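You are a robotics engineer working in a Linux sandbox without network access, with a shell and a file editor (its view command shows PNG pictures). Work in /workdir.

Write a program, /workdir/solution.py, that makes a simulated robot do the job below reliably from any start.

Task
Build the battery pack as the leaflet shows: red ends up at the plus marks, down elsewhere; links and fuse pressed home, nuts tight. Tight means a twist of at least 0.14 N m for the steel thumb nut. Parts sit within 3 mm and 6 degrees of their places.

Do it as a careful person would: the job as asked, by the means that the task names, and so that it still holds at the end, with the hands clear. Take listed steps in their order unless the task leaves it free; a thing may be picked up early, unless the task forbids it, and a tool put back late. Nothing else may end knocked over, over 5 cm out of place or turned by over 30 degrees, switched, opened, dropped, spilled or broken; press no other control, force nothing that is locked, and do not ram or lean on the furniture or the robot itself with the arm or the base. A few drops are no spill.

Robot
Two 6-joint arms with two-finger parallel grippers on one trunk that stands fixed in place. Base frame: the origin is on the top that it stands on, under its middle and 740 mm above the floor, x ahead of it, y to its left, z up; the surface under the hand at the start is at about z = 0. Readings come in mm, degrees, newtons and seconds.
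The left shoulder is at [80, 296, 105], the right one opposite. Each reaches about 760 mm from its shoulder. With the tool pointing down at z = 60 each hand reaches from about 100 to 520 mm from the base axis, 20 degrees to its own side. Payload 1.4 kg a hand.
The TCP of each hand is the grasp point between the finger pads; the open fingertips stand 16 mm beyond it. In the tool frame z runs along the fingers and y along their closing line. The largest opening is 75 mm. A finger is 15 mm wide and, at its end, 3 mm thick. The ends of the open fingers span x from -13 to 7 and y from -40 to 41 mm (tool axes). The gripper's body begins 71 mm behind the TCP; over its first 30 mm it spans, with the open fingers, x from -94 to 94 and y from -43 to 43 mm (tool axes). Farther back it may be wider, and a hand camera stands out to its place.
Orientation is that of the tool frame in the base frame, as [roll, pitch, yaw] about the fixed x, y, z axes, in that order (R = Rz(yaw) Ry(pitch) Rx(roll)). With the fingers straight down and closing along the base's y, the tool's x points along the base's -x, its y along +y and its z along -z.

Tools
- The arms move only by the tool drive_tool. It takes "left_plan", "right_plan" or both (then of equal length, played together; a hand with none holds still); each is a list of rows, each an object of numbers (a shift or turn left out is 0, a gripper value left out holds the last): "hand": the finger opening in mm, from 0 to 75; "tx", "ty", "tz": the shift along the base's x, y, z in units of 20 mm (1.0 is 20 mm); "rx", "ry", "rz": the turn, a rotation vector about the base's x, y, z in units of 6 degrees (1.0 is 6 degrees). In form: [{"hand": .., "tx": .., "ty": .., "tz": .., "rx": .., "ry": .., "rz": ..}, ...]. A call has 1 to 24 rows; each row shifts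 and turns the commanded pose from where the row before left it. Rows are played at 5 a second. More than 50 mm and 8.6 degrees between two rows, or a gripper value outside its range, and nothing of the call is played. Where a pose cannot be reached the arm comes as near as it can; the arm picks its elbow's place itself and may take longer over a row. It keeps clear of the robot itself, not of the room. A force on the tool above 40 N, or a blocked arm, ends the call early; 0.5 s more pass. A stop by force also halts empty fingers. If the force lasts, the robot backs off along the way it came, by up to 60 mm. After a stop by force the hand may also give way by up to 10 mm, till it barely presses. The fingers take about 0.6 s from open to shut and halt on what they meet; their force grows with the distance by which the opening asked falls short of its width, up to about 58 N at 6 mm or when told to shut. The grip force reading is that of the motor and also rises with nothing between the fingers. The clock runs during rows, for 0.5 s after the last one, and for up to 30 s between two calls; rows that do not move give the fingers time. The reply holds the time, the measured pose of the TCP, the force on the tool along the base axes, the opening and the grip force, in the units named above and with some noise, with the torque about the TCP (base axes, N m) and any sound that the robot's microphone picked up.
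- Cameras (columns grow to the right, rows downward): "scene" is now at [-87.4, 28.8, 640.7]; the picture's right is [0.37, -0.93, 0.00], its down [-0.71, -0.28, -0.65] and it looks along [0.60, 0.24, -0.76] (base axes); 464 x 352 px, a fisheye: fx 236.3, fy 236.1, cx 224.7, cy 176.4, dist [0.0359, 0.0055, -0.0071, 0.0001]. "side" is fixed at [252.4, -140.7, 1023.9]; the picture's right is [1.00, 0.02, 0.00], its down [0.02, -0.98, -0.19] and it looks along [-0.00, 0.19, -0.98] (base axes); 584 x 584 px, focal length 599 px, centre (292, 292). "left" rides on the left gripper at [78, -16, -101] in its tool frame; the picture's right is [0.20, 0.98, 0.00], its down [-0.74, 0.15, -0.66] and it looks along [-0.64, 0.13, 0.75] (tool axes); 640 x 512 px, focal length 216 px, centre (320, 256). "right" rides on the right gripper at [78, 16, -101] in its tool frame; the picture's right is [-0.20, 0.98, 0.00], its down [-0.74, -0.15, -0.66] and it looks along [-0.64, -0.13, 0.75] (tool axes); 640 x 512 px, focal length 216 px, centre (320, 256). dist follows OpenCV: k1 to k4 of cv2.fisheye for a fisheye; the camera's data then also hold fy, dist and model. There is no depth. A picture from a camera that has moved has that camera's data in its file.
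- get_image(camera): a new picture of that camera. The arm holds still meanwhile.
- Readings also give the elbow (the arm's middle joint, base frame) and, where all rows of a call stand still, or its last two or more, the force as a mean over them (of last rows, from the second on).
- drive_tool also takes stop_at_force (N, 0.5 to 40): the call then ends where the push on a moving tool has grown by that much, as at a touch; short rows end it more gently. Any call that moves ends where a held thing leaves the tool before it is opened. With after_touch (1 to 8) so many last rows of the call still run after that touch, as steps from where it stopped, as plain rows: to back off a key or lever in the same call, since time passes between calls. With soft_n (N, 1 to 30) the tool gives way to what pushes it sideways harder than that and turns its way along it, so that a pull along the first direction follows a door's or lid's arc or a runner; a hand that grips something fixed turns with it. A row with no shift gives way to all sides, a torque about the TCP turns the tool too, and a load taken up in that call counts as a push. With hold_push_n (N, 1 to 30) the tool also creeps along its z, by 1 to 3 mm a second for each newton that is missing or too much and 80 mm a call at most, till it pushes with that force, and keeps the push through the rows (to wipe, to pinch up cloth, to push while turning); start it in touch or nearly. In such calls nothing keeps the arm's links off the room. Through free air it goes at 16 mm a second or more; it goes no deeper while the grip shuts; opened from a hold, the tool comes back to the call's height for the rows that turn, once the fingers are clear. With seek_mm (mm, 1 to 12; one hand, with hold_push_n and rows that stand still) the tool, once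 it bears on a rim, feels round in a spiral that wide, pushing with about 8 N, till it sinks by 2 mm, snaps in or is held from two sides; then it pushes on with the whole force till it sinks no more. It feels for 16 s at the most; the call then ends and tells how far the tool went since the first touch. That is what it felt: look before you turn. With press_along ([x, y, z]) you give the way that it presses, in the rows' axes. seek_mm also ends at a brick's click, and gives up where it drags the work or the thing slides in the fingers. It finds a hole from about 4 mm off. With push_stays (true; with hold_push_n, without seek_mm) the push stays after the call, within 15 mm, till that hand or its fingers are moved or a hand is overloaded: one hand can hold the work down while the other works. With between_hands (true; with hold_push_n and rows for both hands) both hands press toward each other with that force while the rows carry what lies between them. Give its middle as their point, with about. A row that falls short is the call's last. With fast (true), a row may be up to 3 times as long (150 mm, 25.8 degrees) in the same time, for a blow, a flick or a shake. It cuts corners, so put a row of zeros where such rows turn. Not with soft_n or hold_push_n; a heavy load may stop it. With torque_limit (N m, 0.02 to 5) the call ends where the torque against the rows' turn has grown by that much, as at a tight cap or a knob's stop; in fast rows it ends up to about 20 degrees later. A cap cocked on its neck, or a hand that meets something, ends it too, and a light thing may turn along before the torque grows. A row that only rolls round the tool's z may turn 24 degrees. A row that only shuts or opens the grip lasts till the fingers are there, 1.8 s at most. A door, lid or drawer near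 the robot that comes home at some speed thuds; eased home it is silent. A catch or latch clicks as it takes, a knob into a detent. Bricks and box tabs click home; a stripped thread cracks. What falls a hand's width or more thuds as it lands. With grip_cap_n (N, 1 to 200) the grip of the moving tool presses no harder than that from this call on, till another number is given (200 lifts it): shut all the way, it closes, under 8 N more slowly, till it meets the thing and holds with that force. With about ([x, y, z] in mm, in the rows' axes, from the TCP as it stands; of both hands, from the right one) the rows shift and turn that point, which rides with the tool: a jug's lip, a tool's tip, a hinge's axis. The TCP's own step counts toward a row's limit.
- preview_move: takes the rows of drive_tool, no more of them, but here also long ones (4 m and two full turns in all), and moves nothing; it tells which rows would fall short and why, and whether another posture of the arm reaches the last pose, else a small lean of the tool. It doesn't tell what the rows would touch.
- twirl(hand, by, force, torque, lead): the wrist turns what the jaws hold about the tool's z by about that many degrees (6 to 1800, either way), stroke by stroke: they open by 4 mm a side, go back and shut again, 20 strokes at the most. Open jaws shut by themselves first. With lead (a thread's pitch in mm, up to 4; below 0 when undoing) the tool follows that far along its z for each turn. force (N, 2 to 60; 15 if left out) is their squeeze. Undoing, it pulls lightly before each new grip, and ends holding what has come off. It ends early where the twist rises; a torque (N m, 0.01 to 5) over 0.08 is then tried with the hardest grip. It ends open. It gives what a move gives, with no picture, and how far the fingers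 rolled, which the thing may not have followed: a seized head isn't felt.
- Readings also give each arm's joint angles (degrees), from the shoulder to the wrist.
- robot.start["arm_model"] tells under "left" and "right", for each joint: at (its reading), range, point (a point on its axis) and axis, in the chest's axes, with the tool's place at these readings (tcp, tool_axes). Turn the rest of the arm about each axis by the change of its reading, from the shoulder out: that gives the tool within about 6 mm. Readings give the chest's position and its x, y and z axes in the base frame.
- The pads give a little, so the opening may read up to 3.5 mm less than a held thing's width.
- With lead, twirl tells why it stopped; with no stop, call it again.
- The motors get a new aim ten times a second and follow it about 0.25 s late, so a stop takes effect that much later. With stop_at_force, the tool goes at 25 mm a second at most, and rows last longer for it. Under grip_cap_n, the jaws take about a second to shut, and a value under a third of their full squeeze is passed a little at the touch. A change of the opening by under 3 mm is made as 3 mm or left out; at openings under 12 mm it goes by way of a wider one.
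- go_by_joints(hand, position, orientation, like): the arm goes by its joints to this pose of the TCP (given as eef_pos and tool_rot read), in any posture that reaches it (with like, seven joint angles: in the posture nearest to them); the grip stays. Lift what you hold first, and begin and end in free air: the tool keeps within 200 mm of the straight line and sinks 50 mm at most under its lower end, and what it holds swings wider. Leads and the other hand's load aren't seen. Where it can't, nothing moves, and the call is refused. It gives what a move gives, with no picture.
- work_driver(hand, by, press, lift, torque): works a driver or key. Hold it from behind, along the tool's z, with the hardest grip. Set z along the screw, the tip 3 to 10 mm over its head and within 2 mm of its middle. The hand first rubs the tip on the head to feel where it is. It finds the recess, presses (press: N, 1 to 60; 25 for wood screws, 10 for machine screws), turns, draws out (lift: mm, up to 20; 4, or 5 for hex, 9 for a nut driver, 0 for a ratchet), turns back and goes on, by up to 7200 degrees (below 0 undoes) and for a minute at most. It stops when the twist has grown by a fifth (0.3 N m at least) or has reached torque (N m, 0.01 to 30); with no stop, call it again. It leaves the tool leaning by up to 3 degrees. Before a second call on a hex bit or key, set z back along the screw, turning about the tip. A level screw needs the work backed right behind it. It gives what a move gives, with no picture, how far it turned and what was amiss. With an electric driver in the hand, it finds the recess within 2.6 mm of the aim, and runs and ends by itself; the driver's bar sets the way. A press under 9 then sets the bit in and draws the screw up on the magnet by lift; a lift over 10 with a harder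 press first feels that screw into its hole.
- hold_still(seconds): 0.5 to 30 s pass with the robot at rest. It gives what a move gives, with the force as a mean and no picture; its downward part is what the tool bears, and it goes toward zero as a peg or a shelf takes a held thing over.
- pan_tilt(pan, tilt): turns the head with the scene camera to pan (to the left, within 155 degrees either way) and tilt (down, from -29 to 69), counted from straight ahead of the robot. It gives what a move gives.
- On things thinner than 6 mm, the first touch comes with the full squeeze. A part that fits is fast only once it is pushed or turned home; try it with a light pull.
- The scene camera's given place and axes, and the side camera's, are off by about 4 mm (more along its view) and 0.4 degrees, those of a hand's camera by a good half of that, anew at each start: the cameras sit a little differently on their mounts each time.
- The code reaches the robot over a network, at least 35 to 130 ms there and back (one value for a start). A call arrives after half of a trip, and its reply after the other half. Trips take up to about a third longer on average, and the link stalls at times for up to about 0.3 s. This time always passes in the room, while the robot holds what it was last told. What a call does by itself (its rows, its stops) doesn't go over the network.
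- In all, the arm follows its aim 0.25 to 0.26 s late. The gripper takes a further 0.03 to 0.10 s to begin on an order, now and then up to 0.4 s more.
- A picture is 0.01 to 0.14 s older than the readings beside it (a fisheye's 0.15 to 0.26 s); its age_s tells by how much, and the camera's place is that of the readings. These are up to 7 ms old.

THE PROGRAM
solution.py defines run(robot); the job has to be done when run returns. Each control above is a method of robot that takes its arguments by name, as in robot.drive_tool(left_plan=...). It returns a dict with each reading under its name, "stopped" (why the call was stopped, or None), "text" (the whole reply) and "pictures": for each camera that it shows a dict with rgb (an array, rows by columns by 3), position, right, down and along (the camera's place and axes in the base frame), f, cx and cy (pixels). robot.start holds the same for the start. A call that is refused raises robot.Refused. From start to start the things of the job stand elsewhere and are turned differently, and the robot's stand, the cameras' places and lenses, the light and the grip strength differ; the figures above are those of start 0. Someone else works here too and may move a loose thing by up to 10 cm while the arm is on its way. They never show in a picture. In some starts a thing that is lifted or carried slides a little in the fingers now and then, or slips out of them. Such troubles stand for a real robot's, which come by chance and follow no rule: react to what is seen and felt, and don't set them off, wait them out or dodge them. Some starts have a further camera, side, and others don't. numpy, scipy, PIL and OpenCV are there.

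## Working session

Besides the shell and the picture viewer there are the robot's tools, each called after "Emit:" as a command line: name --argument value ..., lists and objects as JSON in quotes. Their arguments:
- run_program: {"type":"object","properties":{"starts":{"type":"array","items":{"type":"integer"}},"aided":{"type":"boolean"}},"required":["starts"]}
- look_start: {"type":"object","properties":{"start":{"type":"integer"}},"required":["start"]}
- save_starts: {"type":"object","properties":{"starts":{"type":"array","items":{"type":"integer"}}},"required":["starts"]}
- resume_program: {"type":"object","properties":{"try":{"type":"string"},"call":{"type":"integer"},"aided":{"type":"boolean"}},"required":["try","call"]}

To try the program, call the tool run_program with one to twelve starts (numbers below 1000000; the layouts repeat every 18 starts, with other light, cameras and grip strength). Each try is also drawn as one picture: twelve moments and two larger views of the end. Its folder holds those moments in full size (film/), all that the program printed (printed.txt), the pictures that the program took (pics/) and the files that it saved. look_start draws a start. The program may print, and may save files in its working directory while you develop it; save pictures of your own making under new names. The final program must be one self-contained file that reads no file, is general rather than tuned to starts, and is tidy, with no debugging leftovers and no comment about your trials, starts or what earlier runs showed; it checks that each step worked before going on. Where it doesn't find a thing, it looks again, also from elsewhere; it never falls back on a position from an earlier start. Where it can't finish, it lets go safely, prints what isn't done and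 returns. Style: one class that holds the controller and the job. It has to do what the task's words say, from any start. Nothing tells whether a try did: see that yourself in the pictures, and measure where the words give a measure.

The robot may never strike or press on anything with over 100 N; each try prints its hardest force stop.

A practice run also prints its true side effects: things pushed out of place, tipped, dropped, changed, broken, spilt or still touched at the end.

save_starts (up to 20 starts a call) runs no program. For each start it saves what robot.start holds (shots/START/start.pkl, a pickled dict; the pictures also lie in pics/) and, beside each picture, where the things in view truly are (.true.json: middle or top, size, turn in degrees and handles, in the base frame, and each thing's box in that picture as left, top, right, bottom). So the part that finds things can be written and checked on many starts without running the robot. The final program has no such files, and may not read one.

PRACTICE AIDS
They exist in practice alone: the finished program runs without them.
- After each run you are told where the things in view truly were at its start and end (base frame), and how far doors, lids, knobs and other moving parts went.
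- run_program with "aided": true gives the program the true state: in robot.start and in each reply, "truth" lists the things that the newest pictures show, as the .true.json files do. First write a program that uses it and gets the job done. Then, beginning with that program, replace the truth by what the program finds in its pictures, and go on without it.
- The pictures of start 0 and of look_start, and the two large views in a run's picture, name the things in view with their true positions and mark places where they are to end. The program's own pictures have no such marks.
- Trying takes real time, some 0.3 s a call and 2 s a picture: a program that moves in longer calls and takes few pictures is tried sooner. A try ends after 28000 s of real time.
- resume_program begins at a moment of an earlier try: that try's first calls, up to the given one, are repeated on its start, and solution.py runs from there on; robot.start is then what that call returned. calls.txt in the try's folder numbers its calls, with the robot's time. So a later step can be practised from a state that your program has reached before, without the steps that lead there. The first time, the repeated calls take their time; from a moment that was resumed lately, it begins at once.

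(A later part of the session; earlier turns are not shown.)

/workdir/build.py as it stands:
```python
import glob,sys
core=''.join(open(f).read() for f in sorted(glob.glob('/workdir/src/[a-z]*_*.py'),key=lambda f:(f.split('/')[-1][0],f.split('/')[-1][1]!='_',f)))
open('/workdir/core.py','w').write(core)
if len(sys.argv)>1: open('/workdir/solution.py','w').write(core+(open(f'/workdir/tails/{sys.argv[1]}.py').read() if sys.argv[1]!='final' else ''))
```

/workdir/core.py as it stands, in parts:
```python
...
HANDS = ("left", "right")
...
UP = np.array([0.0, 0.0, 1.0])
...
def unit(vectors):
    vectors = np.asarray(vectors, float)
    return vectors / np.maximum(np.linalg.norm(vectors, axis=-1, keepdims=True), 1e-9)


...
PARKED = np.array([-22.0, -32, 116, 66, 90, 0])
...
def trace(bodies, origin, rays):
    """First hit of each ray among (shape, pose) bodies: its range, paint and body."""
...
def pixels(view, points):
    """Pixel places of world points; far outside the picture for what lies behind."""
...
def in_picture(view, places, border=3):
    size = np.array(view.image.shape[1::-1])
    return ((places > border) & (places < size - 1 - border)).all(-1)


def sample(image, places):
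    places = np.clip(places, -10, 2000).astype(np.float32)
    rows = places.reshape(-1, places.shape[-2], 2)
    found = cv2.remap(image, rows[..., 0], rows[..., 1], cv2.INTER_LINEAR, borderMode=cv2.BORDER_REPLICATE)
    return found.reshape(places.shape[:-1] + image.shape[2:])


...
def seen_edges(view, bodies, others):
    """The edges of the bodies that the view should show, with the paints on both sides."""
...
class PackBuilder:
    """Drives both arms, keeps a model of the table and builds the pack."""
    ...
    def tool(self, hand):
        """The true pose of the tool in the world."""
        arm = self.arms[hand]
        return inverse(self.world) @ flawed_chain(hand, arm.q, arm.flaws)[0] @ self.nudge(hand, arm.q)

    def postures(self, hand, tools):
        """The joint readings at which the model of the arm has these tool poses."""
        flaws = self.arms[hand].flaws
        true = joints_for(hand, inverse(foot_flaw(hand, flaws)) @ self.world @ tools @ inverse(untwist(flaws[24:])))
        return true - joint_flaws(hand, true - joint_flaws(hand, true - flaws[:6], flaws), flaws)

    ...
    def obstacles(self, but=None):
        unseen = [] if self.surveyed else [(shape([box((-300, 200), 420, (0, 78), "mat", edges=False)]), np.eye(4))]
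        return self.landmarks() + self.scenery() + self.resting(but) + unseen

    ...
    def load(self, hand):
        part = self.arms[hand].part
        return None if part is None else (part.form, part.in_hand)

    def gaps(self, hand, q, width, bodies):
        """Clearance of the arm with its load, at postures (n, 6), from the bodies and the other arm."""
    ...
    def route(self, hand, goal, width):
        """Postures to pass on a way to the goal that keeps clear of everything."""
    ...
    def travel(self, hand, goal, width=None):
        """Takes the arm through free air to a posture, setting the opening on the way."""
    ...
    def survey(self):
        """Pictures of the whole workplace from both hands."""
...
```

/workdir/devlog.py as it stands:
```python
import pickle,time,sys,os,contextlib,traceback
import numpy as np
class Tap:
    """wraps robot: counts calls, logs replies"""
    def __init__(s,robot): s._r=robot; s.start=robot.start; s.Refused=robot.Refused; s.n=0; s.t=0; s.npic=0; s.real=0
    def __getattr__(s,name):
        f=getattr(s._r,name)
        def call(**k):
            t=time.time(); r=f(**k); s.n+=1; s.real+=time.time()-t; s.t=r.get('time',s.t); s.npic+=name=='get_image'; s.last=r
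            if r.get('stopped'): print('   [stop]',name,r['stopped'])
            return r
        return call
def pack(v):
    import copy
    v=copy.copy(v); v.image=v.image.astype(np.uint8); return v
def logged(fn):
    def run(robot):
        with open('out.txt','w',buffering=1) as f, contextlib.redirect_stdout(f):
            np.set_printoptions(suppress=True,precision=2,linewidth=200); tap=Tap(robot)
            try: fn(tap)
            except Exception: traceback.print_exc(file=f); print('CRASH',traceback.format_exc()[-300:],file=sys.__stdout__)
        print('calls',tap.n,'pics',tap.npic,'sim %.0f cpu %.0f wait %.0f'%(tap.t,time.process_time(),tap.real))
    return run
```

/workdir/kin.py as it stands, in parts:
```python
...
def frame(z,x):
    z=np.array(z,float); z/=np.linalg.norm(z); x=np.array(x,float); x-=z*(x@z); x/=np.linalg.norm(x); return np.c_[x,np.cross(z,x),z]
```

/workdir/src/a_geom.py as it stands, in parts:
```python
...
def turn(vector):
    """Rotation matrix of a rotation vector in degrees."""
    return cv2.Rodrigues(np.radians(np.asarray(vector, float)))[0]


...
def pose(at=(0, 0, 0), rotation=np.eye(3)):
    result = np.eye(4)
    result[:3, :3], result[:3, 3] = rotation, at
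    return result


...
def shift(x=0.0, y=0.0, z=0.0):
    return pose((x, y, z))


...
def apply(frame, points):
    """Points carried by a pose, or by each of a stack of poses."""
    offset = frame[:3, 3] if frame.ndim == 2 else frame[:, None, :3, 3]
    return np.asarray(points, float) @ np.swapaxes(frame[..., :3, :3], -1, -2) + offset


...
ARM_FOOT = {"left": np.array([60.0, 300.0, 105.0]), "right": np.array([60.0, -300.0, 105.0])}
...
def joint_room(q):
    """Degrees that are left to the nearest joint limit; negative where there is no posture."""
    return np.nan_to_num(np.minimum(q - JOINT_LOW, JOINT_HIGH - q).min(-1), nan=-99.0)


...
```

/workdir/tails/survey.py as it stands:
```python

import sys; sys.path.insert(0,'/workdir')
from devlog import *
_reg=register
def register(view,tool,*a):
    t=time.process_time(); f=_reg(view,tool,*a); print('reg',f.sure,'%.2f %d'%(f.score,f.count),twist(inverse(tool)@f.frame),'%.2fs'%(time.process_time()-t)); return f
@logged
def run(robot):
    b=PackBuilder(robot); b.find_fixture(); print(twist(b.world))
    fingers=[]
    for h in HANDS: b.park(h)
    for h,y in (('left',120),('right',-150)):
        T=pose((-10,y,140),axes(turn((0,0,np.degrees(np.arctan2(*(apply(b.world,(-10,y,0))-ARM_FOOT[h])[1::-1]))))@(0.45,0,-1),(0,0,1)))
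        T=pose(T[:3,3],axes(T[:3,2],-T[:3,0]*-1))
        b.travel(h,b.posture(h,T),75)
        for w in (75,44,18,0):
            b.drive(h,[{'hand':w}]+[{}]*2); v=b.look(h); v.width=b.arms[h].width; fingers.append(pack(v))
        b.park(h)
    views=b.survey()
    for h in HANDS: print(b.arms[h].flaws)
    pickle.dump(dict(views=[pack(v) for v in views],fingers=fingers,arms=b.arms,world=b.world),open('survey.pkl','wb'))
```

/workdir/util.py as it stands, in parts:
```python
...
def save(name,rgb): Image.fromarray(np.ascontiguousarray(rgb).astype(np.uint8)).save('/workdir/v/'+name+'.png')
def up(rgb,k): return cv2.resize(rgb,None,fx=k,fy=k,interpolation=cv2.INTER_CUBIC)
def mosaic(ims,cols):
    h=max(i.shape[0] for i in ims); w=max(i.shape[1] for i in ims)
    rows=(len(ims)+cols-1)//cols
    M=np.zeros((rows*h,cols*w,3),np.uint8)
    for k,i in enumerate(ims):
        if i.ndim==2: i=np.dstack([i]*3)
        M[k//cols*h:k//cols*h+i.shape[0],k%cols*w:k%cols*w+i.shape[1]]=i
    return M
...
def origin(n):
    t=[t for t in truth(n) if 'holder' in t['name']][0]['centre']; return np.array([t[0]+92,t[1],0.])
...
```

```bash
cd /workdir; python - <<'E'
s=open('tails/survey.py').read()
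a=s.index("        T=pose((-10"); b=s.index("        b.travel(h")
s=s[:a]+"""        T=pose((-190,y,135),turn((0,0,np.degrees(np.arctan2(*(apply(b.world,(-100,y,0))-ARM_FOOT[h])[1::-1]))))@turn((0,175,0)))
        for dx in range(0,200,10):
            if joint_room(b.postures(h,shift(dx)@T))>3: break
        T=shift(dx)@T
"""+s[b:]
s=s.replace("(('left',120),('right',-150))","(('left',100),('right',-110))")
open('tails/survey.py','w').write(s)
E
python build.py survey
```

```text
(no output)
```

Emit:
run_program --starts '[2]'

```text
start 2: the program ran to its end; ended at 94 s after 59 calls; force stops 0; side effects: none; picture: runs/008_start2/film.png
truly, at the start (base frame, mm): light blue lithium cell middle [157.0, 216.0, 33.0], turned -172.0 degrees; light blue lithium cell middle [324.0, 229.0, 33.0], turned -121.0 degrees; light blue lithium cell middle [168.0, 168.0, 43.0], turned 29.0 degrees; light blue lithium cell middle [174.0, 82.0, 43.0], turned 89.0 degrees; light blue lithium cell middle [431.0, 139.0, 33.0], turned -92.0 degrees; light blue lithium cell middle [321.0, 72.0, 43.0], turned 80.0 degrees; light blue lithium cell middle [388.0, 151.0, 43.0], turned 17.0 degrees; light blue lithium cell middle [428.0, 102.0, 33.0], turned -71.0 degrees; white cell holder middle [203.0, -60.0, 22.0], turned -90.0 degrees; black spacer middle [433.0, -19.0, 7.0], turned -38.0 degrees; black spacer middle [366.0, 50.0, 17.0], turned -167.0 degrees; protection board middle [375.0, -60.0, 25.0], turned -90.0 degrees; orange link middle [66.0, -164.0, 7.0], turned 28.0 degrees; orange link middle [334.0, -383.0, 7.0], turned 177.0 degrees; orange link middle [239.0, -188.0, 17.0], turned -24.0 degrees; steel thumb nut middle [332.0, -260.0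, 17.0], turned 150.0 degrees
truly, at the end (base frame, mm): light blue lithium cell middle [157.0, 216.0, 33.0], turned -172.0 degrees; light blue lithium cell middle [324.0, 229.0, 33.0], turned -121.0 degrees; light blue lithium cell middle [168.0, 168.0, 43.0], turned 29.0 degrees; light blue lithium cell middle [174.0, 82.0, 43.0], turned 89.0 degrees; light blue lithium cell middle [431.0, 139.0, 33.0], turned -92.0 degrees; light blue lithium cell middle [321.0, 72.0, 43.0], turned 80.0 degrees; light blue lithium cell middle [388.0, 151.0, 43.0], turned 17.0 degrees; light blue lithium cell middle [428.0, 102.0, 33.0], turned -71.0 degrees; white cell holder middle [203.0, -60.0, 22.0], turned -90.0 degrees; black spacer middle [433.0, -19.0, 7.0], turned -38.0 degrees; black spacer middle [366.0, 50.0, 17.0], turned -167.0 degrees; protection board middle [375.0, -60.0, 25.0], turned -90.0 degrees; orange link middle [66.0, -164.0, 7.0], turned 28.0 degrees; orange link middle [334.0, -383.0, 7.0], turned 177.0 degrees; orange link middle [239.0, -188.0, 17.0], turned -24.0 degrees; steel thumb nut middle [332.0, -260.0, 17.0], turned 150.0 degrees
calls 59 pics 25 sim 94 cpu 5 wait 83
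```

```bash
cd /workdir; cat $(ls -d runs/*_start2 | tail -1)/out.txt
```

```text
[294.66 -56.43  -0.     0.     0.     0.16]
reg True 0.85 540 [ 4.1  -1.04  6.84 -1.79  0.11 -0.73] 0.48s
reg True 0.82 399 [-0.11 -0.07  0.23  0.02 -0.01 -0.  ] 0.06s
reg True 0.76 335 [-0.09 -0.11  0.1  -0.    0.01  0.01] 0.06s
reg True 0.77 421 [ 0.01 -0.14  0.18 -0.03  0.03  0.03] 0.05s
reg True 0.79 537 [-3.29 12.25  1.01 -0.68 -2.79  0.64] 0.46s
reg True 0.77 489 [-0.   -0.29  0.1   0.02  0.02  0.13] 0.06s
reg True 0.76 451 [ 0.07 -0.1  -0.03  0.04 -0.01  0.02] 0.06s
reg True 0.77 443 [-0.05 -0.02 -0.04  0.02  0.02  0.01] 0.06s
reg True 0.90 638 [-0.96  1.48 -1.72  0.05 -0.28  0.22] 0.40s
reg True 0.90 496 [-0.76  0.42  0.64  0.07  0.32 -0.12] 0.06s
reg True 0.89 313 [-0.93  0.66 -0.7  -0.07 -0.15 -0.15] 0.04s
reg True 0.81 413 [-0.2  -0.03 -0.85  0.17 -0.61 -0.37] 0.08s
reg True 0.87 265 [ 0.06 -0.81 -0.49  0.22  0.02  0.17] 0.02s
reg True 0.77 539 [ 0.28  0.74 -1.16  0.17 -0.51 -0.24] 0.07s
reg True 0.85 634 [ 0.39 -0.66  0.05 -0.03  0.12  0.03] 0.06s
reg True 0.84 490 [ 1.08 -0.47 -0.11  0.07 -0.08  0.23] 0.04s
reg True 0.87 499 [ 1.99 -5.4   2.32 -0.06  0.21 -0.11] 0.41s
reg True 0.84 280 [ 0.52  0.28 -2.19 -0.06 -0.17  0.07] 0.04s
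reg True 0.85 285 [ 2.34 -4.29  0.23 -0.25 -0.31 -0.7 ] 0.03s
reg True 0.83 661 [-0.55 -3.02 -0.35  0.21 -0.17  0.37] 0.05s
reg True 0.73 208 [-0.87  1.06 -0.16 -0.11 -0.12 -0.09] 0.02s
reg True 0.92 131 [ 0.64 -1.11 -0.54 -0.04 -0.18 -0.07] 0.01s
reg True 0.73 547 [-0.27 -0.39  0.22 -0.03 -0.03 -0.02] 0.07s
reg True 0.74 580 [-1.02  0.22 -0.41 -0.11 -0.45 -0.08] 0.06s
[ 0.07  0.73 -0.64  0.65  0.44  0.98  0.07  0.41 -0.06 -0.74 -0.21  0.    0.   -0.01 -0.13  0.39 -0.32 -0.04 -1.36  3.27 -5.09  0.04 -1.1  -0.    0.1  -0.8   1.71 -0.23  0.16  0.01]
[  0.06   1.32  -0.35  -2.03  -0.32   0.65  -0.03   0.6    0.14  -0.89  -0.04  -0.08   0.     0.12   0.13   0.36  -0.16   0.01 -12.65   1.68  -2.2   -0.15  -0.82   0.     0.22  -4.67  -0.83  -0.15
  -0.09   0.15]
```

Emit:
run_program --starts '[0,1,3,4,5,6,7,8,10,13,14,16]'

```text
start 0: the program ran to its end; ended at 93 s after 60 calls; force stops 0; side effects: none; picture: runs/009_start0/film.png
truly, at the start (base frame, mm): light blue lithium cell middle [248.0, 354.0, 9.0], turned 0.0 degrees; light blue lithium cell middle [297.0, 353.0, 9.0], turned 0.0 degrees; light blue lithium cell middle [205.0, 243.0, 33.0], turned 61.0 degrees; light blue lithium cell middle [243.0, 194.0, 43.0], turned -179.0 degrees; light blue lithium cell middle [452.0, 193.0, 43.0], turned 124.0 degrees; light blue lithium cell middle [402.0, 182.0, 43.0], turned 166.0 degrees; light blue lithium cell middle [469.0, 86.0, 33.0], turned 169.0 degrees; light blue lithium cell middle [404.0, 223.0, 43.0], turned -90.0 degrees; white cell holder middle [253.0, 40.0, 22.0], turned -90.0 degrees; black spacer middle [472.0, -139.0, 7.0], turned 28.0 degrees; black spacer middle [454.0, -166.0, 17.0], turned -126.0 degrees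; protection board middle [426.0, -39.0, 23.0], turned 93.0 degrees; orange link middle [320.0, -187.0, 17.0], turned 177.0 degrees; orange link middle [365.0, -279.0, 7.0], turned 170.0 degrees; orange link middle [78.0, -96.0, 7.0], turned -86.0 degrees; orange link middle [126.0, -213.0, 7.0], turned 177.0 degrees
truly, at the end (base frame, mm): light blue lithium cell middle [248.0, 354.0, 9.0], turned 0.0 degrees; light blue lithium cell middle [297.0, 353.0, 9.0], turned 0.0 degrees; light blue lithium cell middle [205.0, 243.0, 33.0], turned 61.0 degrees; light blue lithium cell middle [243.0, 194.0, 43.0], turned -179.0 degrees; light blue lithium cell middle [452.0, 193.0, 43.0], turned 124.0 degrees; light blue lithium cell middle [402.0, 182.0, 43.0], turned 166.0 degrees; light blue lithium cell middle [469.0, 86.0, 33.0], turned 169.0 degrees; light blue lithium cell middle [404.0, 223.0, 43.0], turned -90.0 degrees; white cell holder middle [253.0, 40.0, 22.0], turned -90.0 degrees; black spacer middle [472.0, -139.0, 7.0], turned 28.0 degrees; black spacer middle [454.0, -166.0, 17.0], turned -126.0 degrees; protection board middle [426.0, -39.0, 23.0], turned 93.0 degrees; orange link middle [320.0, -187.0, 17.0], turned 177.0 degrees; orange link middle [365.0, -279.0, 7.0], turned 170.0 degrees; orange link middle [78.0, -96.0, 7.0], turned -86.0 degrees; orange link middle [126.0, -213.0, 7.0], turned 177.0 degrees
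calls 60 pics 26 sim 93 cpu 6 wait 104

start 1: the program ran to its end; ended at 95 s after 59 calls; force stops 0; side effects: none; picture: runs/009_start1/film.png
truly, at the start (base frame, mm): light blue lithium cell middle [274.0, 126.0, 43.0], turned 48.0 degrees; light blue lithium cell middle [416.0, 225.0, 33.0], turned 57.0 degrees; light blue lithium cell middle [244.0, 277.0, 33.0], turned 98.0 degrees; light blue lithium cell middle [235.0, 143.0, 43.0], turned -4.0 degrees; light blue lithium cell middle [308.0, 217.0, 43.0], turned -90.0 degrees; light blue lithium cell middle [421.0, 112.0, 33.0], turned -39.0 degrees; light blue lithium cell middle [382.0, 131.0, 43.0], turned 67.0 degrees; light blue lithium cell middle [364.0, 95.0, 43.0], turned -178.0 degrees; white cell holder middle [203.0, -10.0, 22.0], turned -90.0 degrees; black spacer middle [364.0, -185.0, 17.0], turned -90.0 degrees; black spacer middle [327.0, -210.0, 17.0], turned -135.0 degrees; protection board middle [375.0, -10.0, 25.0], turned -90.0 degrees; orange link middle [155.0, -148.0, 13.0], turned -180.0 degrees; orange link middle [338.0, -300.0, 12.0], turned -110.0 degrees; orange link middle [276.0, -323.0, 7.0], turned -56.0 degrees; orange link middle [145.0, -258.0, 12.0], turned -177.0 degrees
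truly, at the end (base frame, mm): light blue lithium cell middle [274.0, 126.0, 43.0], turned 48.0 degrees; light blue lithium cell middle [416.0, 225.0, 33.0], turned 57.0 degrees; light blue lithium cell middle [244.0, 277.0, 33.0], turned 98.0 degrees; light blue lithium cell middle [235.0, 143.0, 43.0], turned -4.0 degrees; light blue lithium cell middle [308.0, 217.0, 43.0], turned -90.0 degrees; light blue lithium cell middle [421.0, 112.0, 33.0], turned -39.0 degrees; light blue lithium cell middle [382.0, 131.0, 43.0], turned 67.0 degrees; light blue lithium cell middle [364.0, 95.0, 43.0], turned -178.0 degrees; white cell holder middle [203.0, -10.0, 22.0], turned -90.0 degrees; black spacer middle [364.0, -185.0, 17.0], turned -90.0 degrees; black spacer middle [327.0, -210.0, 17.0], turned -135.0 degrees; protection board middle [375.0, -10.0, 25.0], turned -90.0 degrees; orange link middle [155.0, -148.0, 13.0], turned -180.0 degrees; orange link middle [338.0, -300.0, 12.0], turned -110.0 degrees; orange link middle [276.0, -323.0, 7.0], turned -56.0 degrees; orange link middle [145.0, -258.0, 12.0], turned -177.0 degrees
calls 59 pics 25 sim 95 cpu 5 wait 110

start 3: the program ran to its end; ended at 92 s after 60 calls; force stops 0; side effects: none; picture: runs/009_start3/film.png
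truly, at the start (base frame, mm): light blue lithium cell middle [224.0, 8.0, 43.0], turned -4.0 degrees; light blue lithium cell middle [312.0, 23.0, 43.0], turned 38.0 degrees; light blue lithium cell middle [222.0, 91.0, 43.0], turned -134.0 degrees; light blue lithium cell middle [241.0, -27.0, 43.0], turned 45.0 degrees; light blue lithium cell middle [358.0, 67.0, 43.0], turned -90.0 degrees; light blue lithium cell middle [333.0, -46.0, 43.0], turned 89.0 degrees; light blue lithium cell middle [367.0, -40.0, 43.0], turned 41.0 degrees; light blue lithium cell middle [443.0, 2.0, 43.0], turned -172.0 degrees; white cell holder middle [253.0, -160.0, 22.0], turned -90.0 degrees; black spacer middle [468.0, -295.0, 7.0], turned -77.0 degrees; black spacer middle [387.0, -373.0, 17.0], turned 79.0 degrees; protection board middle [460.0, -117.0, 16.0], turned -89.0 degrees; orange link middle [287.0, -299.0, 17.0], turned -51.0 degrees; orange link middle [338.0, -440.0, 7.0], turned -93.0 degrees; orange link middle [149.0, -334.0, 7.0], turned 148.0 degrees; orange link middle [217.0, -532.0, 7.0], turned -130.0 degrees
truly, at the end (base frame, mm): light blue lithium cell middle [224.0, 8.0, 43.0], turned -4.0 degrees; light blue lithium cell middle [312.0, 23.0, 43.0], turned 38.0 degrees; light blue lithium cell middle [222.0, 91.0, 43.0], turned -134.0 degrees; light blue lithium cell middle [241.0, -27.0, 43.0], turned 45.0 degrees; light blue lithium cell middle [358.0, 67.0, 43.0], turned -90.0 degrees; light blue lithium cell middle [333.0, -46.0, 43.0], turned 89.0 degrees; light blue lithium cell middle [367.0, -40.0, 43.0], turned 41.0 degrees; light blue lithium cell middle [443.0, 2.0, 43.0], turned -172.0 degrees; white cell holder middle [253.0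, -160.0, 22.0], turned -90.0 degrees; black spacer middle [468.0, -295.0, 7.0], turned -77.0 degrees; black spacer middle [387.0, -373.0, 17.0], turned 79.0 degrees; protection board middle [460.0, -117.0, 16.0], turned -89.0 degrees; orange link middle [287.0, -299.0, 17.0], turned -51.0 degrees; orange link middle [338.0, -440.0, 7.0], turned -93.0 degrees; orange link middle [149.0, -334.0, 7.0], turned 148.0 degrees; orange link middle [217.0, -532.0, 7.0], turned -130.0 degrees
calls 60 pics 25 sim 92 cpu 5 wait 102

start 4: the program ran to its end; ended at 1 s after 2 calls; force stops 0; side effects: none; picture: runs/009_start4/film.png
truly, at the start (base frame, mm): light blue lithium cell middle [227.0, 229.0, 43.0], turned 35.0 degrees; light blue lithium cell middle [175.0, 186.0, 9.0], turned -90.0 degrees; light blue lithium cell middle [201.0, 297.0, 9.0], turned 23.0 degrees; light blue lithium cell middle [358.0, 255.0, 43.0], turned 172.0 degrees; light blue lithium cell middle [469.0, 177.0, 33.0], turned -169.0 degrees; light blue lithium cell middle [427.0, 123.0, 43.0], turned -159.0 degrees; light blue lithium cell middle [448.0, -123.0, 43.0], turned -46.0 degrees; light blue lithium cell middle [478.0, 124.0, 33.0], turned 174.0 degrees; white cell holder middle [253.0, -10.0, 22.0], turned -90.0 degrees; black spacer middle [476.0, 34.0, 7.0], turned -177.0 degrees; black spacer middle [453.0, -228.0, 17.0], turned 126.0 degrees; protection board middle [425.0, -10.0, 25.0], turned -90.0 degrees; orange link middle [194.0, -186.0, 12.0], turned 180.0 degrees; orange link middle [343.0, -302.0, 9.0], turned -75.0 degrees; orange link middle [318.0, -205.0, 17.0], turned -174.0 degrees; orange link middle [200.0, -269.0, 12.0], turned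 180.0 degrees
truly, at the end (base frame, mm): light blue lithium cell middle [227.0, 229.0, 43.0], turned 35.0 degrees; light blue lithium cell middle [175.0, 186.0, 9.0], turned -90.0 degrees; light blue lithium cell middle [201.0, 297.0, 9.0], turned 23.0 degrees; light blue lithium cell middle [358.0, 255.0, 43.0], turned 172.0 degrees; light blue lithium cell middle [469.0, 177.0, 33.0], turned -169.0 degrees; light blue lithium cell middle [427.0, 123.0, 43.0], turned -159.0 degrees; light blue lithium cell middle [448.0, -123.0, 43.0], turned -46.0 degrees; light blue lithium cell middle [478.0, 124.0, 33.0], turned 174.0 degrees; white cell holder middle [253.0, -10.0, 22.0], turned -90.0 degrees; black spacer middle [476.0, 34.0, 7.0], turned -177.0 degrees; black spacer middle [453.0, -228.0, 17.0], turned 126.0 degrees; protection board middle [425.0, -10.0, 25.0], turned -90.0 degrees; orange link middle [194.0, -186.0, 12.0], turned 180.0 degrees; orange link middle [343.0, -302.0, 9.0], turned -75.0 degrees; orange link middle [318.0, -205.0, 17.0], turned -174.0 degrees; orange link middle [200.0, -269.0, 12.0], turned 180.0 degrees
CRASH avel
    stops = [arm.q] + self.route(hand, goal, max(arm.width, width or 0))
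                      ~~~~~~~~~~^^^^^^^^^^^^^^^^^^^^^^^^^^^^^^^^^^^^^^^^
  File "solution.py", line 921, in route
    raise Setback("no clear way for the %s hand" % hand)
<run_path>.Setback: no clear way for the left hand

calls 2 pics 1 sim 1 cpu 1 wait 3

start 5: the program ran to its end; ended at 94 s after 60 calls; force stops 0; side effects: none; picture: runs/009_start5/film.png
truly, at the start (base frame, mm): light blue lithium cell middle [238.0, 202.0, 43.0], turned 165.0 degrees; light blue lithium cell middle [185.0, 241.0, 43.0], turned -123.0 degrees; light blue lithium cell middle [151.0, 290.0, 33.0], turned 13.0 degrees; light blue lithium cell middle [374.0, 376.0, 33.0], turned -177.0 degrees; light blue lithium cell middle [283.0, 201.0, 43.0], turned -141.0 degrees; light blue lithium cell middle [429.0, 291.0, 33.0], turned -80.0 degrees; light blue lithium cell middle [359.0, 203.0, 43.0], turned -174.0 degrees; light blue lithium cell middle [416.0, 211.0, 33.0], turned 120.0 degrees; white cell holder middle [203.0, 90.0, 22.0], turned -90.0 degrees; black spacer middle [380.0, -38.0, 17.0], turned 179.0 degrees; black spacer middle [380.0, -121.0, 17.0], turned 62.0 degrees; protection board middle [375.0, 90.0, 25.0], turned -90.0 degrees; orange link middle [352.0, -252.0, 7.0], turned -10.0 degrees; orange link middle [68.0, -86.0, 7.0], turned -114.0 degrees; orange link middle [185.0, -73.0, 17.0], turned -69.0 degrees; orange link middle [246.0, -200.0, 9.0], turned -105.0 degrees
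truly, at the end (base frame, mm): light blue lithium cell middle [238.0, 202.0, 43.0], turned 165.0 degrees; light blue lithium cell middle [185.0, 241.0, 43.0], turned -123.0 degrees; light blue lithium cell middle [151.0, 290.0, 33.0], turned 13.0 degrees; light blue lithium cell middle [374.0, 376.0, 33.0], turned -177.0 degrees; light blue lithium cell middle [283.0, 201.0, 43.0], turned -141.0 degrees; light blue lithium cell middle [429.0, 291.0, 33.0], turned -80.0 degrees; light blue lithium cell middle [359.0, 203.0, 43.0], turned -174.0 degrees; light blue lithium cell middle [416.0, 211.0, 33.0], turned 120.0 degrees; white cell holder middle [203.0, 90.0, 22.0], turned -90.0 degrees; black spacer middle [380.0, -38.0, 17.0], turned 179.0 degrees; black spacer middle [380.0, -121.0, 17.0], turned 62.0 degrees; protection board middle [375.0, 90.0, 25.0], turned -90.0 degrees; orange link middle [352.0, -252.0, 7.0], turned -10.0 degrees; orange link middle [68.0, -86.0, 7.0], turned -114.0 degrees; orange link middle [185.0, -73.0, 17.0], turned -69.0 degrees; orange link middle [246.0, -200.0, 9.0], turned -105.0 degrees
calls 60 pics 26 sim 94 cpu 5 wait 110

start 6: the program ran to its end; ended at 94 s after 60 calls; force stops 0; side effects: none; picture: runs/009_start6/film.png
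truly, at the start (base frame, mm): light blue lithium cell middle [262.0, 54.0, 43.0], turned 93.0 degrees; light blue lithium cell middle [232.0, 184.0, 43.0], turned 123.0 degrees; light blue lithium cell middle [346.0, 251.0, 9.0], turned 180.0 degrees; light blue lithium cell middle [173.0, 114.0, 9.0], turned 90.0 degrees; light blue lithium cell middle [445.0, 104.0, 43.0], turned -55.0 degrees; light blue lithium cell middle [454.0, 158.0, 43.0], turned 21.0 degrees; light blue lithium cell middle [357.0, 167.0, 43.0], turned -177.0 degrees; light blue lithium cell middle [494.0, 53.0, 9.0], turned 92.0 degrees; white cell holder middle [253.0, -60.0, 22.0], turned -90.0 degrees; black spacer middle [378.0, -263.0, 17.0], turned 114.0 degrees; black spacer middle [345.0, -257.0, 17.0], turned 88.0 degrees; protection board middle [465.0, -138.0, 14.0], turned -94.0 degrees; orange link middle [354.0, -323.0, 17.0], turned -86.0 degrees; orange link middle [225.0, -197.0, 17.0], turned 172.0 degrees; orange link middle [283.0, -182.0, 17.0], turned -94.0 degrees; orange link middle [169.0, -331.0, 7.0], turned 13.0 degrees
truly, at the end (base frame, mm): light blue lithium cell middle [262.0, 54.0, 43.0], turned 93.0 degrees; light blue lithium cell middle [232.0, 184.0, 43.0], turned 123.0 degrees; light blue lithium cell middle [346.0, 251.0, 9.0], turned 180.0 degrees; light blue lithium cell middle [173.0, 114.0, 9.0], turned 90.0 degrees; light blue lithium cell middle [445.0, 104.0, 43.0], turned -55.0 degrees; light blue lithium cell middle [454.0, 158.0, 43.0], turned 21.0 degrees; light blue lithium cell middle [357.0, 167.0, 43.0], turned -177.0 degrees; light blue lithium cell middle [494.0, 53.0, 9.0], turned 92.0 degrees; white cell holder middle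 [253.0, -60.0, 22.0], turned -90.0 degrees; black spacer middle [378.0, -263.0, 17.0], turned 114.0 degrees; black spacer middle [345.0, -257.0, 17.0], turned 88.0 degrees; protection board middle [465.0, -138.0, 14.0], turned -94.0 degrees; orange link middle [354.0, -323.0, 17.0], turned -86.0 degrees; orange link middle [225.0, -197.0, 17.0], turned 172.0 degrees; orange link middle [283.0, -182.0, 17.0], turned -94.0 degrees; orange link middle [169.0, -331.0, 7.0], turned 13.0 degrees
calls 60 pics 25 sim 94 cpu 5 wait 105

start 7: the program ran to its end; ended at 92 s after 58 calls; force stops 0; side effects: none; picture: runs/009_start7/film.png
truly, at the start (base frame, mm): light blue lithium cell middle [286.0, 180.0, 33.0], turned -74.0 degrees; light blue lithium cell middle [266.0, 10.0, 43.0], turned 2.0 degrees; light blue lithium cell middle [172.0, 28.0, 43.0], turned -132.0 degrees; light blue lithium cell middle [222.0, 15.0, 43.0], turned -90.0 degrees; light blue lithium cell middle [308.0, 117.0, 43.0], turned -90.0 degrees; light blue lithium cell middle [400.0, 120.0, 43.0], turned 99.0 degrees; light blue lithium cell middle [396.0, 35.0, 43.0], turned -169.0 degrees; light blue lithium cell middle [310.0, 39.0, 43.0], turned -10.0 degrees; white cell holder middle [203.0, -110.0, 22.0], turned -90.0 degrees; black spacer middle [417.0, -310.0, 7.0], turned -151.0 degrees; black spacer middle [426.0, -125.0, 7.0], turned 38.0 degrees; protection board middle [375.0, -110.0, 25.0], turned -90.0 degrees; orange link middle [333.0, -353.0, 17.0], turned 22.0 degrees; orange link middle [238.0, -303.0, 17.0], turned -95.0 degrees; orange link middle [271.0, -429.0, 7.0], turned 168.0 degrees; orange link middle [178.0, -400.0, 7.0],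 turned -86.0 degrees
truly, at the end (base frame, mm): light blue lithium cell middle [286.0, 180.0, 33.0], turned -74.0 degrees; light blue lithium cell middle [266.0, 10.0, 43.0], turned 2.0 degrees; light blue lithium cell middle [172.0, 28.0, 43.0], turned -132.0 degrees; light blue lithium cell middle [222.0, 15.0, 43.0], turned -90.0 degrees; light blue lithium cell middle [308.0, 117.0, 43.0], turned -90.0 degrees; light blue lithium cell middle [400.0, 120.0, 43.0], turned 99.0 degrees; light blue lithium cell middle [396.0, 35.0, 43.0], turned -169.0 degrees; light blue lithium cell middle [310.0, 39.0, 43.0], turned -10.0 degrees; white cell holder middle [203.0, -110.0, 22.0], turned -90.0 degrees; black spacer middle [417.0, -310.0, 7.0], turned -151.0 degrees; black spacer middle [426.0, -125.0, 7.0], turned 38.0 degrees; protection board middle [375.0, -110.0, 25.0], turned -90.0 degrees; orange link middle [333.0, -353.0, 17.0], turned 22.0 degrees; orange link middle [238.0, -303.0, 17.0], turned -95.0 degrees; orange link middle [271.0, -429.0, 7.0], turned 168.0 degrees; orange link middle [178.0, -400.0, 7.0], turned -86.0 degrees
calls 58 pics 24 sim 92 cpu 5 wait 106

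start 8: the program ran to its end; ended at 92 s after 60 calls; force stops 0; side effects: none; picture: runs/009_start8/film.png
truly, at the start (base frame, mm): light blue lithium cell middle [213.0, 421.0, 33.0], turned 126.0 degrees; light blue lithium cell middle [254.0, 397.0, 43.0], turned -60.0 degrees; light blue lithium cell middle [298.0, 454.0, 9.0], turned -1.0 degrees; light blue lithium cell middle [372.0, 402.0, 43.0], turned -137.0 degrees; light blue lithium cell middle [407.0, 290.0, 43.0], turned 2.0 degrees; light blue lithium cell middle [448.0, 308.0, 43.0], turned 157.0 degrees; light blue lithium cell middle [342.0, 276.0, 43.0], turned 173.0 degrees; light blue lithium cell middle [476.0, 231.0, 33.0], turned -107.0 degrees; white cell holder middle [253.0, 140.0, 22.0], turned -90.0 degrees; black spacer middle [387.0, -70.0, 17.0], turned -176.0 degrees; black spacer middle [464.0, -85.0, 6.0], turned -89.0 degrees; protection board middle [425.0, 140.0, 25.0], turned -90.0 degrees; orange link middle [295.0, -45.0, 17.0], turned -60.0 degrees; orange link middle [314.0, -143.0, 7.0], turned -101.0 degrees; orange link middle [136.0, -64.0, 7.0], turned 112.0 degrees; orange link middle [177.0, -148.0, 7.0], turned 151.0 degrees
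truly, at the end (base frame, mm): light blue lithium cell middle [213.0, 421.0, 33.0], turned 126.0 degrees; light blue lithium cell middle [254.0, 397.0, 43.0], turned -60.0 degrees; light blue lithium cell middle [298.0, 454.0, 9.0], turned -1.0 degrees; light blue lithium cell middle [372.0, 402.0, 43.0], turned -137.0 degrees; light blue lithium cell middle [407.0, 290.0, 43.0], turned 2.0 degrees; light blue lithium cell middle [448.0, 308.0, 43.0], turned 157.0 degrees; light blue lithium cell middle [342.0, 276.0, 43.0], turned 173.0 degrees; light blue lithium cell middle [476.0, 231.0, 33.0], turned -107.0 degrees; white cell holder middle [253.0, 140.0, 22.0], turned -90.0 degrees; black spacer middle [387.0, -70.0, 17.0], turned -176.0 degrees; black spacer middle [464.0, -85.0, 6.0], turned -89.0 degrees; protection board middle [425.0, 140.0, 25.0], turned -90.0 degrees; orange link middle [295.0, -45.0, 17.0], turned -60.0 degrees; orange link middle [314.0, -143.0, 7.0], turned -101.0 degrees; orange link middle [136.0, -64.0, 7.0], turned 112.0 degrees; orange link middle [177.0, -148.0, 7.0], turned 151.0 degrees
calls 60 pics 26 sim 92 cpu 5 wait 106

start 10: the program ran to its end; ended at 96 s after 60 calls; force stops 0; side effects: none; picture: runs/009_start10/film.png
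truly, at the start (base frame, mm): light blue lithium cell middle [170.0, 172.0, 9.0], turned 90.0 degrees; light blue lithium cell middle [247.0, 253.0, 9.0], turned -180.0 degrees; light blue lithium cell middle [363.0, 204.0, 43.0], turned 56.0 degrees; light blue lithium cell middle [299.0, 221.0, 33.0], turned -130.0 degrees; light blue lithium cell middle [472.0, 89.0, 33.0], turned 77.0 degrees; light blue lithium cell middle [341.0, 61.0, 43.0], turned -167.0 degrees; light blue lithium cell middle [478.0, 125.0, 33.0], turned -31.0 degrees; light blue lithium cell middle [474.0, 170.0, 33.0], turned -55.0 degrees; white cell holder middle [253.0, -60.0, 22.0], turned -90.0 degrees; black spacer middle [392.0, -205.0, 17.0], turned -138.0 degrees; black spacer middle [380.0, -282.0, 17.0], turned -34.0 degrees; protection board middle [425.0, -60.0, 25.0], turned -90.0 degrees; orange link middle [176.0, -161.0, 7.0], turned 36.0 degrees; orange link middle [295.0, -245.0, 17.0], turned 15.0 degrees; orange link middle [193.0, -217.0, 9.0], turned 166.0 degrees; orange link middle [163.0, -303.0, 7.0], turned -162.0 degrees
truly, at the end (base frame, mm): light blue lithium cell middle [170.0, 172.0, 9.0], turned 90.0 degrees; light blue lithium cell middle [247.0, 253.0, 9.0], turned -180.0 degrees; light blue lithium cell middle [363.0, 204.0, 43.0], turned 56.0 degrees; light blue lithium cell middle [299.0, 221.0, 33.0], turned -130.0 degrees; light blue lithium cell middle [472.0, 89.0, 33.0], turned 77.0 degrees; light blue lithium cell middle [341.0, 61.0, 43.0], turned -167.0 degrees; light blue lithium cell middle [478.0, 125.0, 33.0], turned -31.0 degrees; light blue lithium cell middle [474.0, 170.0, 33.0], turned -55.0 degrees; white cell holder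 middle [253.0, -60.0, 22.0], turned -90.0 degrees; black spacer middle [392.0, -205.0, 17.0], turned -138.0 degrees; black spacer middle [380.0, -282.0, 17.0], turned -34.0 degrees; protection board middle [425.0, -60.0, 25.0], turned -90.0 degrees; orange link middle [176.0, -161.0, 7.0], turned 36.0 degrees; orange link middle [295.0, -245.0, 17.0], turned 15.0 degrees; orange link middle [193.0, -217.0, 9.0], turned 166.0 degrees; orange link middle [163.0, -303.0, 7.0], turned -162.0 degrees
calls 60 pics 25 sim 96 cpu 6 wait 110

start 13: the program ran to its end; ended at 92 s after 61 calls; force stops 0; side effects: none; picture: runs/009_start13/film.png
truly, at the start (base frame, mm): light blue lithium cell middle [172.0, 192.0, 9.0], turned 90.0 degrees; light blue lithium cell middle [262.0, 156.0, 43.0], turned 3.0 degrees; light blue lithium cell middle [382.0, 321.0, 33.0], turned 94.0 degrees; light blue lithium cell middle [318.0, 184.0, 43.0], turned 127.0 degrees; light blue lithium cell middle [404.0, 193.0, 43.0], turned 81.0 degrees; light blue lithium cell middle [495.0, 248.0, 9.0], turned -90.0 degrees; light blue lithium cell middle [404.0, 267.0, 43.0], turned -90.0 degrees; light blue lithium cell middle [413.0, 151.0, 43.0], turned 95.0 degrees; white cell holder middle [253.0, 40.0, 22.0], turned -90.0 degrees; black spacer middle [329.0, -146.0, 17.0], turned -24.0 degrees; black spacer middle [392.0, -171.0, 17.0], turned -5.0 degrees; protection board middle [425.0, 40.0, 25.0], turned -90.0 degrees; orange link middle [208.0, -77.0, 14.0], turned 180.0 degrees; orange link middle [279.0, -112.0, 17.0], turned -96.0 degrees; orange link middle [107.0, -96.0, 7.0], turned -124.0 degrees; orange link middle [223.0, -278.0, 7.0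], turned 116.0 degrees
truly, at the end (base frame, mm): light blue lithium cell middle [172.0, 192.0, 9.0], turned 90.0 degrees; light blue lithium cell middle [262.0, 156.0, 43.0], turned 3.0 degrees; light blue lithium cell middle [382.0, 321.0, 33.0], turned 94.0 degrees; light blue lithium cell middle [318.0, 184.0, 43.0], turned 127.0 degrees; light blue lithium cell middle [404.0, 193.0, 43.0], turned 81.0 degrees; light blue lithium cell middle [495.0, 248.0, 9.0], turned -90.0 degrees; light blue lithium cell middle [404.0, 267.0, 43.0], turned -90.0 degrees; light blue lithium cell middle [413.0, 151.0, 43.0], turned 95.0 degrees; white cell holder middle [253.0, 40.0, 22.0], turned -90.0 degrees; black spacer middle [329.0, -146.0, 17.0], turned -24.0 degrees; black spacer middle [392.0, -171.0, 17.0], turned -5.0 degrees; protection board middle [425.0, 40.0, 25.0], turned -90.0 degrees; orange link middle [208.0, -77.0, 14.0], turned 180.0 degrees; orange link middle [279.0, -112.0, 17.0], turned -96.0 degrees; orange link middle [107.0, -96.0, 7.0], turned -124.0 degrees; orange link middle [223.0, -278.0, 7.0], turned 116.0 degrees
calls 61 pics 26 sim 92 cpu 6 wait 103

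start 14: the program ran to its end; ended at 92 s after 60 calls; force stops 0; side effects: none; picture: runs/009_start14/film.png
truly, at the start (base frame, mm): light blue lithium cell middle [220.0, 320.0, 43.0], turned 168.0 degrees; light blue lithium cell middle [349.0, 455.0, 9.0], turned -180.0 degrees; light blue lithium cell middle [443.0, 383.0, 43.0], turned -177.0 degrees; light blue lithium cell middle [370.0, 266.0, 43.0], turned 68.0 degrees; light blue lithium cell middle [478.0, 94.0, 33.0], turned 79.0 degrees; light blue lithium cell middle [470.0, 230.0, 33.0], turned 28.0 degrees; light blue lithium cell middle [487.0, 278.0, 15.0], turned 97.0 degrees; white cell holder middle [253.0, 140.0, 22.0], turned -90.0 degrees; black spacer middle [340.0, -23.0, 17.0], turned 127.0 degrees; black spacer middle [333.0, 284.0, 17.0], turned 0.0 degrees; protection board middle [425.0, 140.0, 25.0], turned -90.0 degrees; orange link middle [158.0, 40.0, 7.0], turned -144.0 degrees; orange link middle [393.0, -116.0, 17.0], turned 84.0 degrees; orange link middle [206.0, -62.0, 14.0], turned -180.0 degrees; orange link middle [92.0, -95.0, 7.0], turned 179.0 degrees; steel thumb nut middle [420.0, 3.0, 17.0], turned 167.0 degrees
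truly, at the end (base frame, mm): light blue lithium cell middle [220.0, 320.0, 43.0], turned 168.0 degrees; light blue lithium cell middle [349.0, 455.0, 9.0], turned -180.0 degrees; light blue lithium cell middle [443.0, 383.0, 43.0], turned -177.0 degrees; light blue lithium cell middle [219.0, 454.0, 9.0], turned 180.0 degrees; light blue lithium cell middle [370.0, 266.0, 43.0], turned 68.0 degrees; light blue lithium cell middle [478.0, 94.0, 33.0], turned 79.0 degrees; light blue lithium cell middle [470.0, 230.0, 33.0], turned 28.0 degrees; light blue lithium cell middle [487.0, 278.0, 15.0], turned 97.0 degrees; white cell holder middle [253.0, 140.0, 22.0], turned -90.0 degrees; black spacer middle [340.0, -23.0, 17.0], turned 127.0 degrees; black spacer middle [333.0, 284.0, 17.0], turned 0.0 degrees; protection board middle [425.0, 140.0, 25.0], turned -90.0 degrees; orange link middle [158.0, 40.0, 7.0], turned -144.0 degrees; orange link middle [393.0, -116.0, 17.0], turned 84.0 degrees; orange link middle [206.0, -62.0, 14.0], turned -180.0 degrees; orange link middle [92.0, -95.0, 7.0], turned 179.0 degrees
calls 60 pics 26 sim 92 cpu 5 wait 104

start 16: the program ran to its end; ended at 88 s after 60 calls; force stops 0; side effects: none; picture: runs/009_start16/film.png
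truly, at the start (base frame, mm): light blue lithium cell middle [262.0, 198.0, 43.0], turned 98.0 degrees; light blue lithium cell middle [425.0, 197.0, 43.0], turned -177.0 degrees; light blue lithium cell middle [243.0, 72.0, 43.0], turned 176.0 degrees; light blue lithium cell middle [202.0, 210.0, 33.0], turned 52.0 degrees; light blue lithium cell middle [326.0, 79.0, 43.0], turned 131.0 degrees; light blue lithium cell middle [361.0, -201.0, 43.0], turned -13.0 degrees; light blue lithium cell middle [446.0, 162.0, 43.0], turned -23.0 degrees; light blue lithium cell middle [442.0, 125.0, 43.0], turned 73.0 degrees; white cell holder middle [253.0, -60.0, 22.0], turned -90.0 degrees; black spacer middle [398.0, -196.0, 17.0], turned -135.0 degrees; black spacer middle [436.0, -290.0, 17.0], turned 103.0 degrees; protection board middle [425.0, -60.0, 25.0], turned -90.0 degrees; orange link middle [232.0, -244.0, 17.0], turned -7.0 degrees; orange link middle [343.0, -400.0, 7.0], turned -149.0 degrees; orange link middle [288.0, -230.0, 17.0], turned -28.0 degrees; orange link middle [149.0, -271.0, 7.0], turned 15.0 degrees
truly, at the end (base frame, mm): light blue lithium cell middle [262.0, 198.0, 43.0], turned 98.0 degrees; light blue lithium cell middle [425.0, 197.0, 43.0], turned -177.0 degrees; light blue lithium cell middle [243.0, 72.0, 43.0], turned 176.0 degrees; light blue lithium cell middle [202.0, 210.0, 33.0], turned 52.0 degrees; light blue lithium cell middle [326.0, 79.0, 43.0], turned 131.0 degrees; light blue lithium cell middle [361.0, -201.0, 43.0], turned -13.0 degrees; light blue lithium cell middle [446.0, 162.0, 43.0], turned -23.0 degrees; light blue lithium cell middle [442.0, 125.0, 43.0], turned 73.0 degrees; white cell holder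 middle [253.0, -60.0, 22.0], turned -90.0 degrees; black spacer middle [398.0, -196.0, 17.0], turned -135.0 degrees; black spacer middle [436.0, -290.0, 17.0], turned 103.0 degrees; protection board middle [425.0, -60.0, 25.0], turned -90.0 degrees; orange link middle [232.0, -244.0, 17.0], turned -7.0 degrees; orange link middle [343.0, -400.0, 7.0], turned -149.0 degrees; orange link middle [288.0, -230.0, 17.0], turned -28.0 degrees; orange link middle [149.0, -271.0, 7.0], turned 15.0 degrees
calls 60 pics 25 sim 88 cpu 5 wait 102
```

```bash
cd /workdir; grep -c "reg False" runs/009*/out.txt | tr '\n' ' '; grep -h "reg False" runs/009*/out.txt | head -8; cat > dev.py <<'E'
from util import *
from core import *
import time
np.set_printoptions(suppress=True,precision=1,linewidth=200)
class Fake:
    def __init__(s,n): s.start=load(n)
def builder(n):
    b=PackBuilder(Fake(n)); b.world=shift(*origin(n)); return b
def survey(n):
    d=pickle.load(open(sorted(glob.glob(f'/workdir/runs/*_start{n}/survey.pkl'))[-1],'rb'))
    for v in d['views']+d['fingers']: v.image=v.image.astype(np.float32)
    return d
def show(v,g=.7): return (255*(v.image/v.gain/255).clip(0,1)**g).astype(np.uint8)
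def patchview(v,c,size,k,up_=UP):
    c=np.array(c,float); z=unit(c-v.frame[:3,3]); y=-unit(up_-z*(up_@z)); x=np.cross(y,z); s=np.arange(-size,size,1/k)
    Gd=c+s[None,:,None]*x+s[:,None,None]*y; return (255*(sample(v.image,pixels(v,Gd))/v.gain/255).clip(0,1)**.75).astype(np.uint8)
def over(v,bodies,c,size=30,k=5,others=()):
    c=np.array(c,float); im=patchview(v,c,size,k); z=unit(c-v.frame[:3,3]); y=-unit(UP-z*z[2]); x=np.cross(y,z)
    if not bodies: return im
    e=seen_edges(v,bodies,others); eye=v.frame[:3,3]; d=e.points-eye; p=eye+d*(((c-eye)@z)/(d@z))[:,None]-c
    for a,b in zip(p@x,p@y): cv2.circle(im,(int((a+size)*k),int((b+size)*k)),1,(0,255,0),-1)
    return im
def nearest(views,c,n=3):
    c=np.array(c,float); out=[]
    for v in views:
        d=c-v.frame[:3,3]
        if in_picture(v,pixels(v,c),20) and trace(v.own,v.frame[:3,3],unit(d)[None])[2][0]<0: out.append((d@v.frame[:3,2],len(out),v))
    return [v for *_,v in sorted(out)[:n]]
SURVEYED=[0,1,2,3,5,6,7,8,10,13,14,16]
E
python - <<'E'
from dev import *
for n in range(18):
    b=builder(n); t=time.time()
    for h in HANDS:
        q=b.arms[h].q
        try: r=len(b.route(h,PARKED,75))
        except Setback: r='FAIL'
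        if r!=1: print(n,h,q,b.tool(h)[:3,3],b.gaps(h,np.array([q,PARKED]),75,b.obstacles()),r,'%.1fs'%(time.time()-t))
ims=[]
for n in (2,5):
  d=survey(n)
  for v in d['fingers']:
    if n==5 and v.hand=='left' or n==2 and v.hand=='right': continue
    ims.append(up(show(v,.55)[205:325,235:405],2.6)); print(v.width,end=' ')
save('a',mosaic(ims,4))
E
```

```text
runs/009_start0/out.txt:0 runs/009_start1/out.txt:0 runs/009_start10/out.txt:0 runs/009_start13/out.txt:0 runs/009_start14/out.txt:0 runs/009_start16/out.txt:0 runs/009_start3/out.txt:0 runs/009_start4/out.txt:0 runs/009_start5/out.txt:0 runs/009_start6/out.txt:0 runs/009_start7/out.txt:0 runs/009_start8/out.txt:0 0 left [12.2 24.4 73.2 82.1 89.8 12. ] [ 43.8 179.2 131.8] [16. 16.] 2 0.2s
4 left [11.4  3.7 99.2 77.  89.6 11.1] [-44.9 251.8 131.2] [10.1 16. ] FAIL 0.1s
5 left [ 0.3 24.9 71.4 83.6 89.7  0.5] [103.  207.1 136.4] [-5. 16.] 3 0.2s
9 left [12.1 24.5 73.1 82.  89.6 11.8] [ 44.7 178.9 131.6] [16. 16.] 2 0.2s
13 left [12.2 24.5 72.9 82.3 89.6 11.9] [ 43.9 178.8 132. ] [16. 16.] 2 0.2s
15 left [12.2 24.3 73.3 82.1 89.6 11.8] [ 43.4 178.7 131.5] [16. 16.] 2 0.2s
17 left [12.1 24.4 72.7 82.7 89.6 11.8] [ 43.  179.4 133.6] [16. 16.] 2 0.2s
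75.1 44.1 18.0 0.0 75.0 44.0 17.9 0.0 
```

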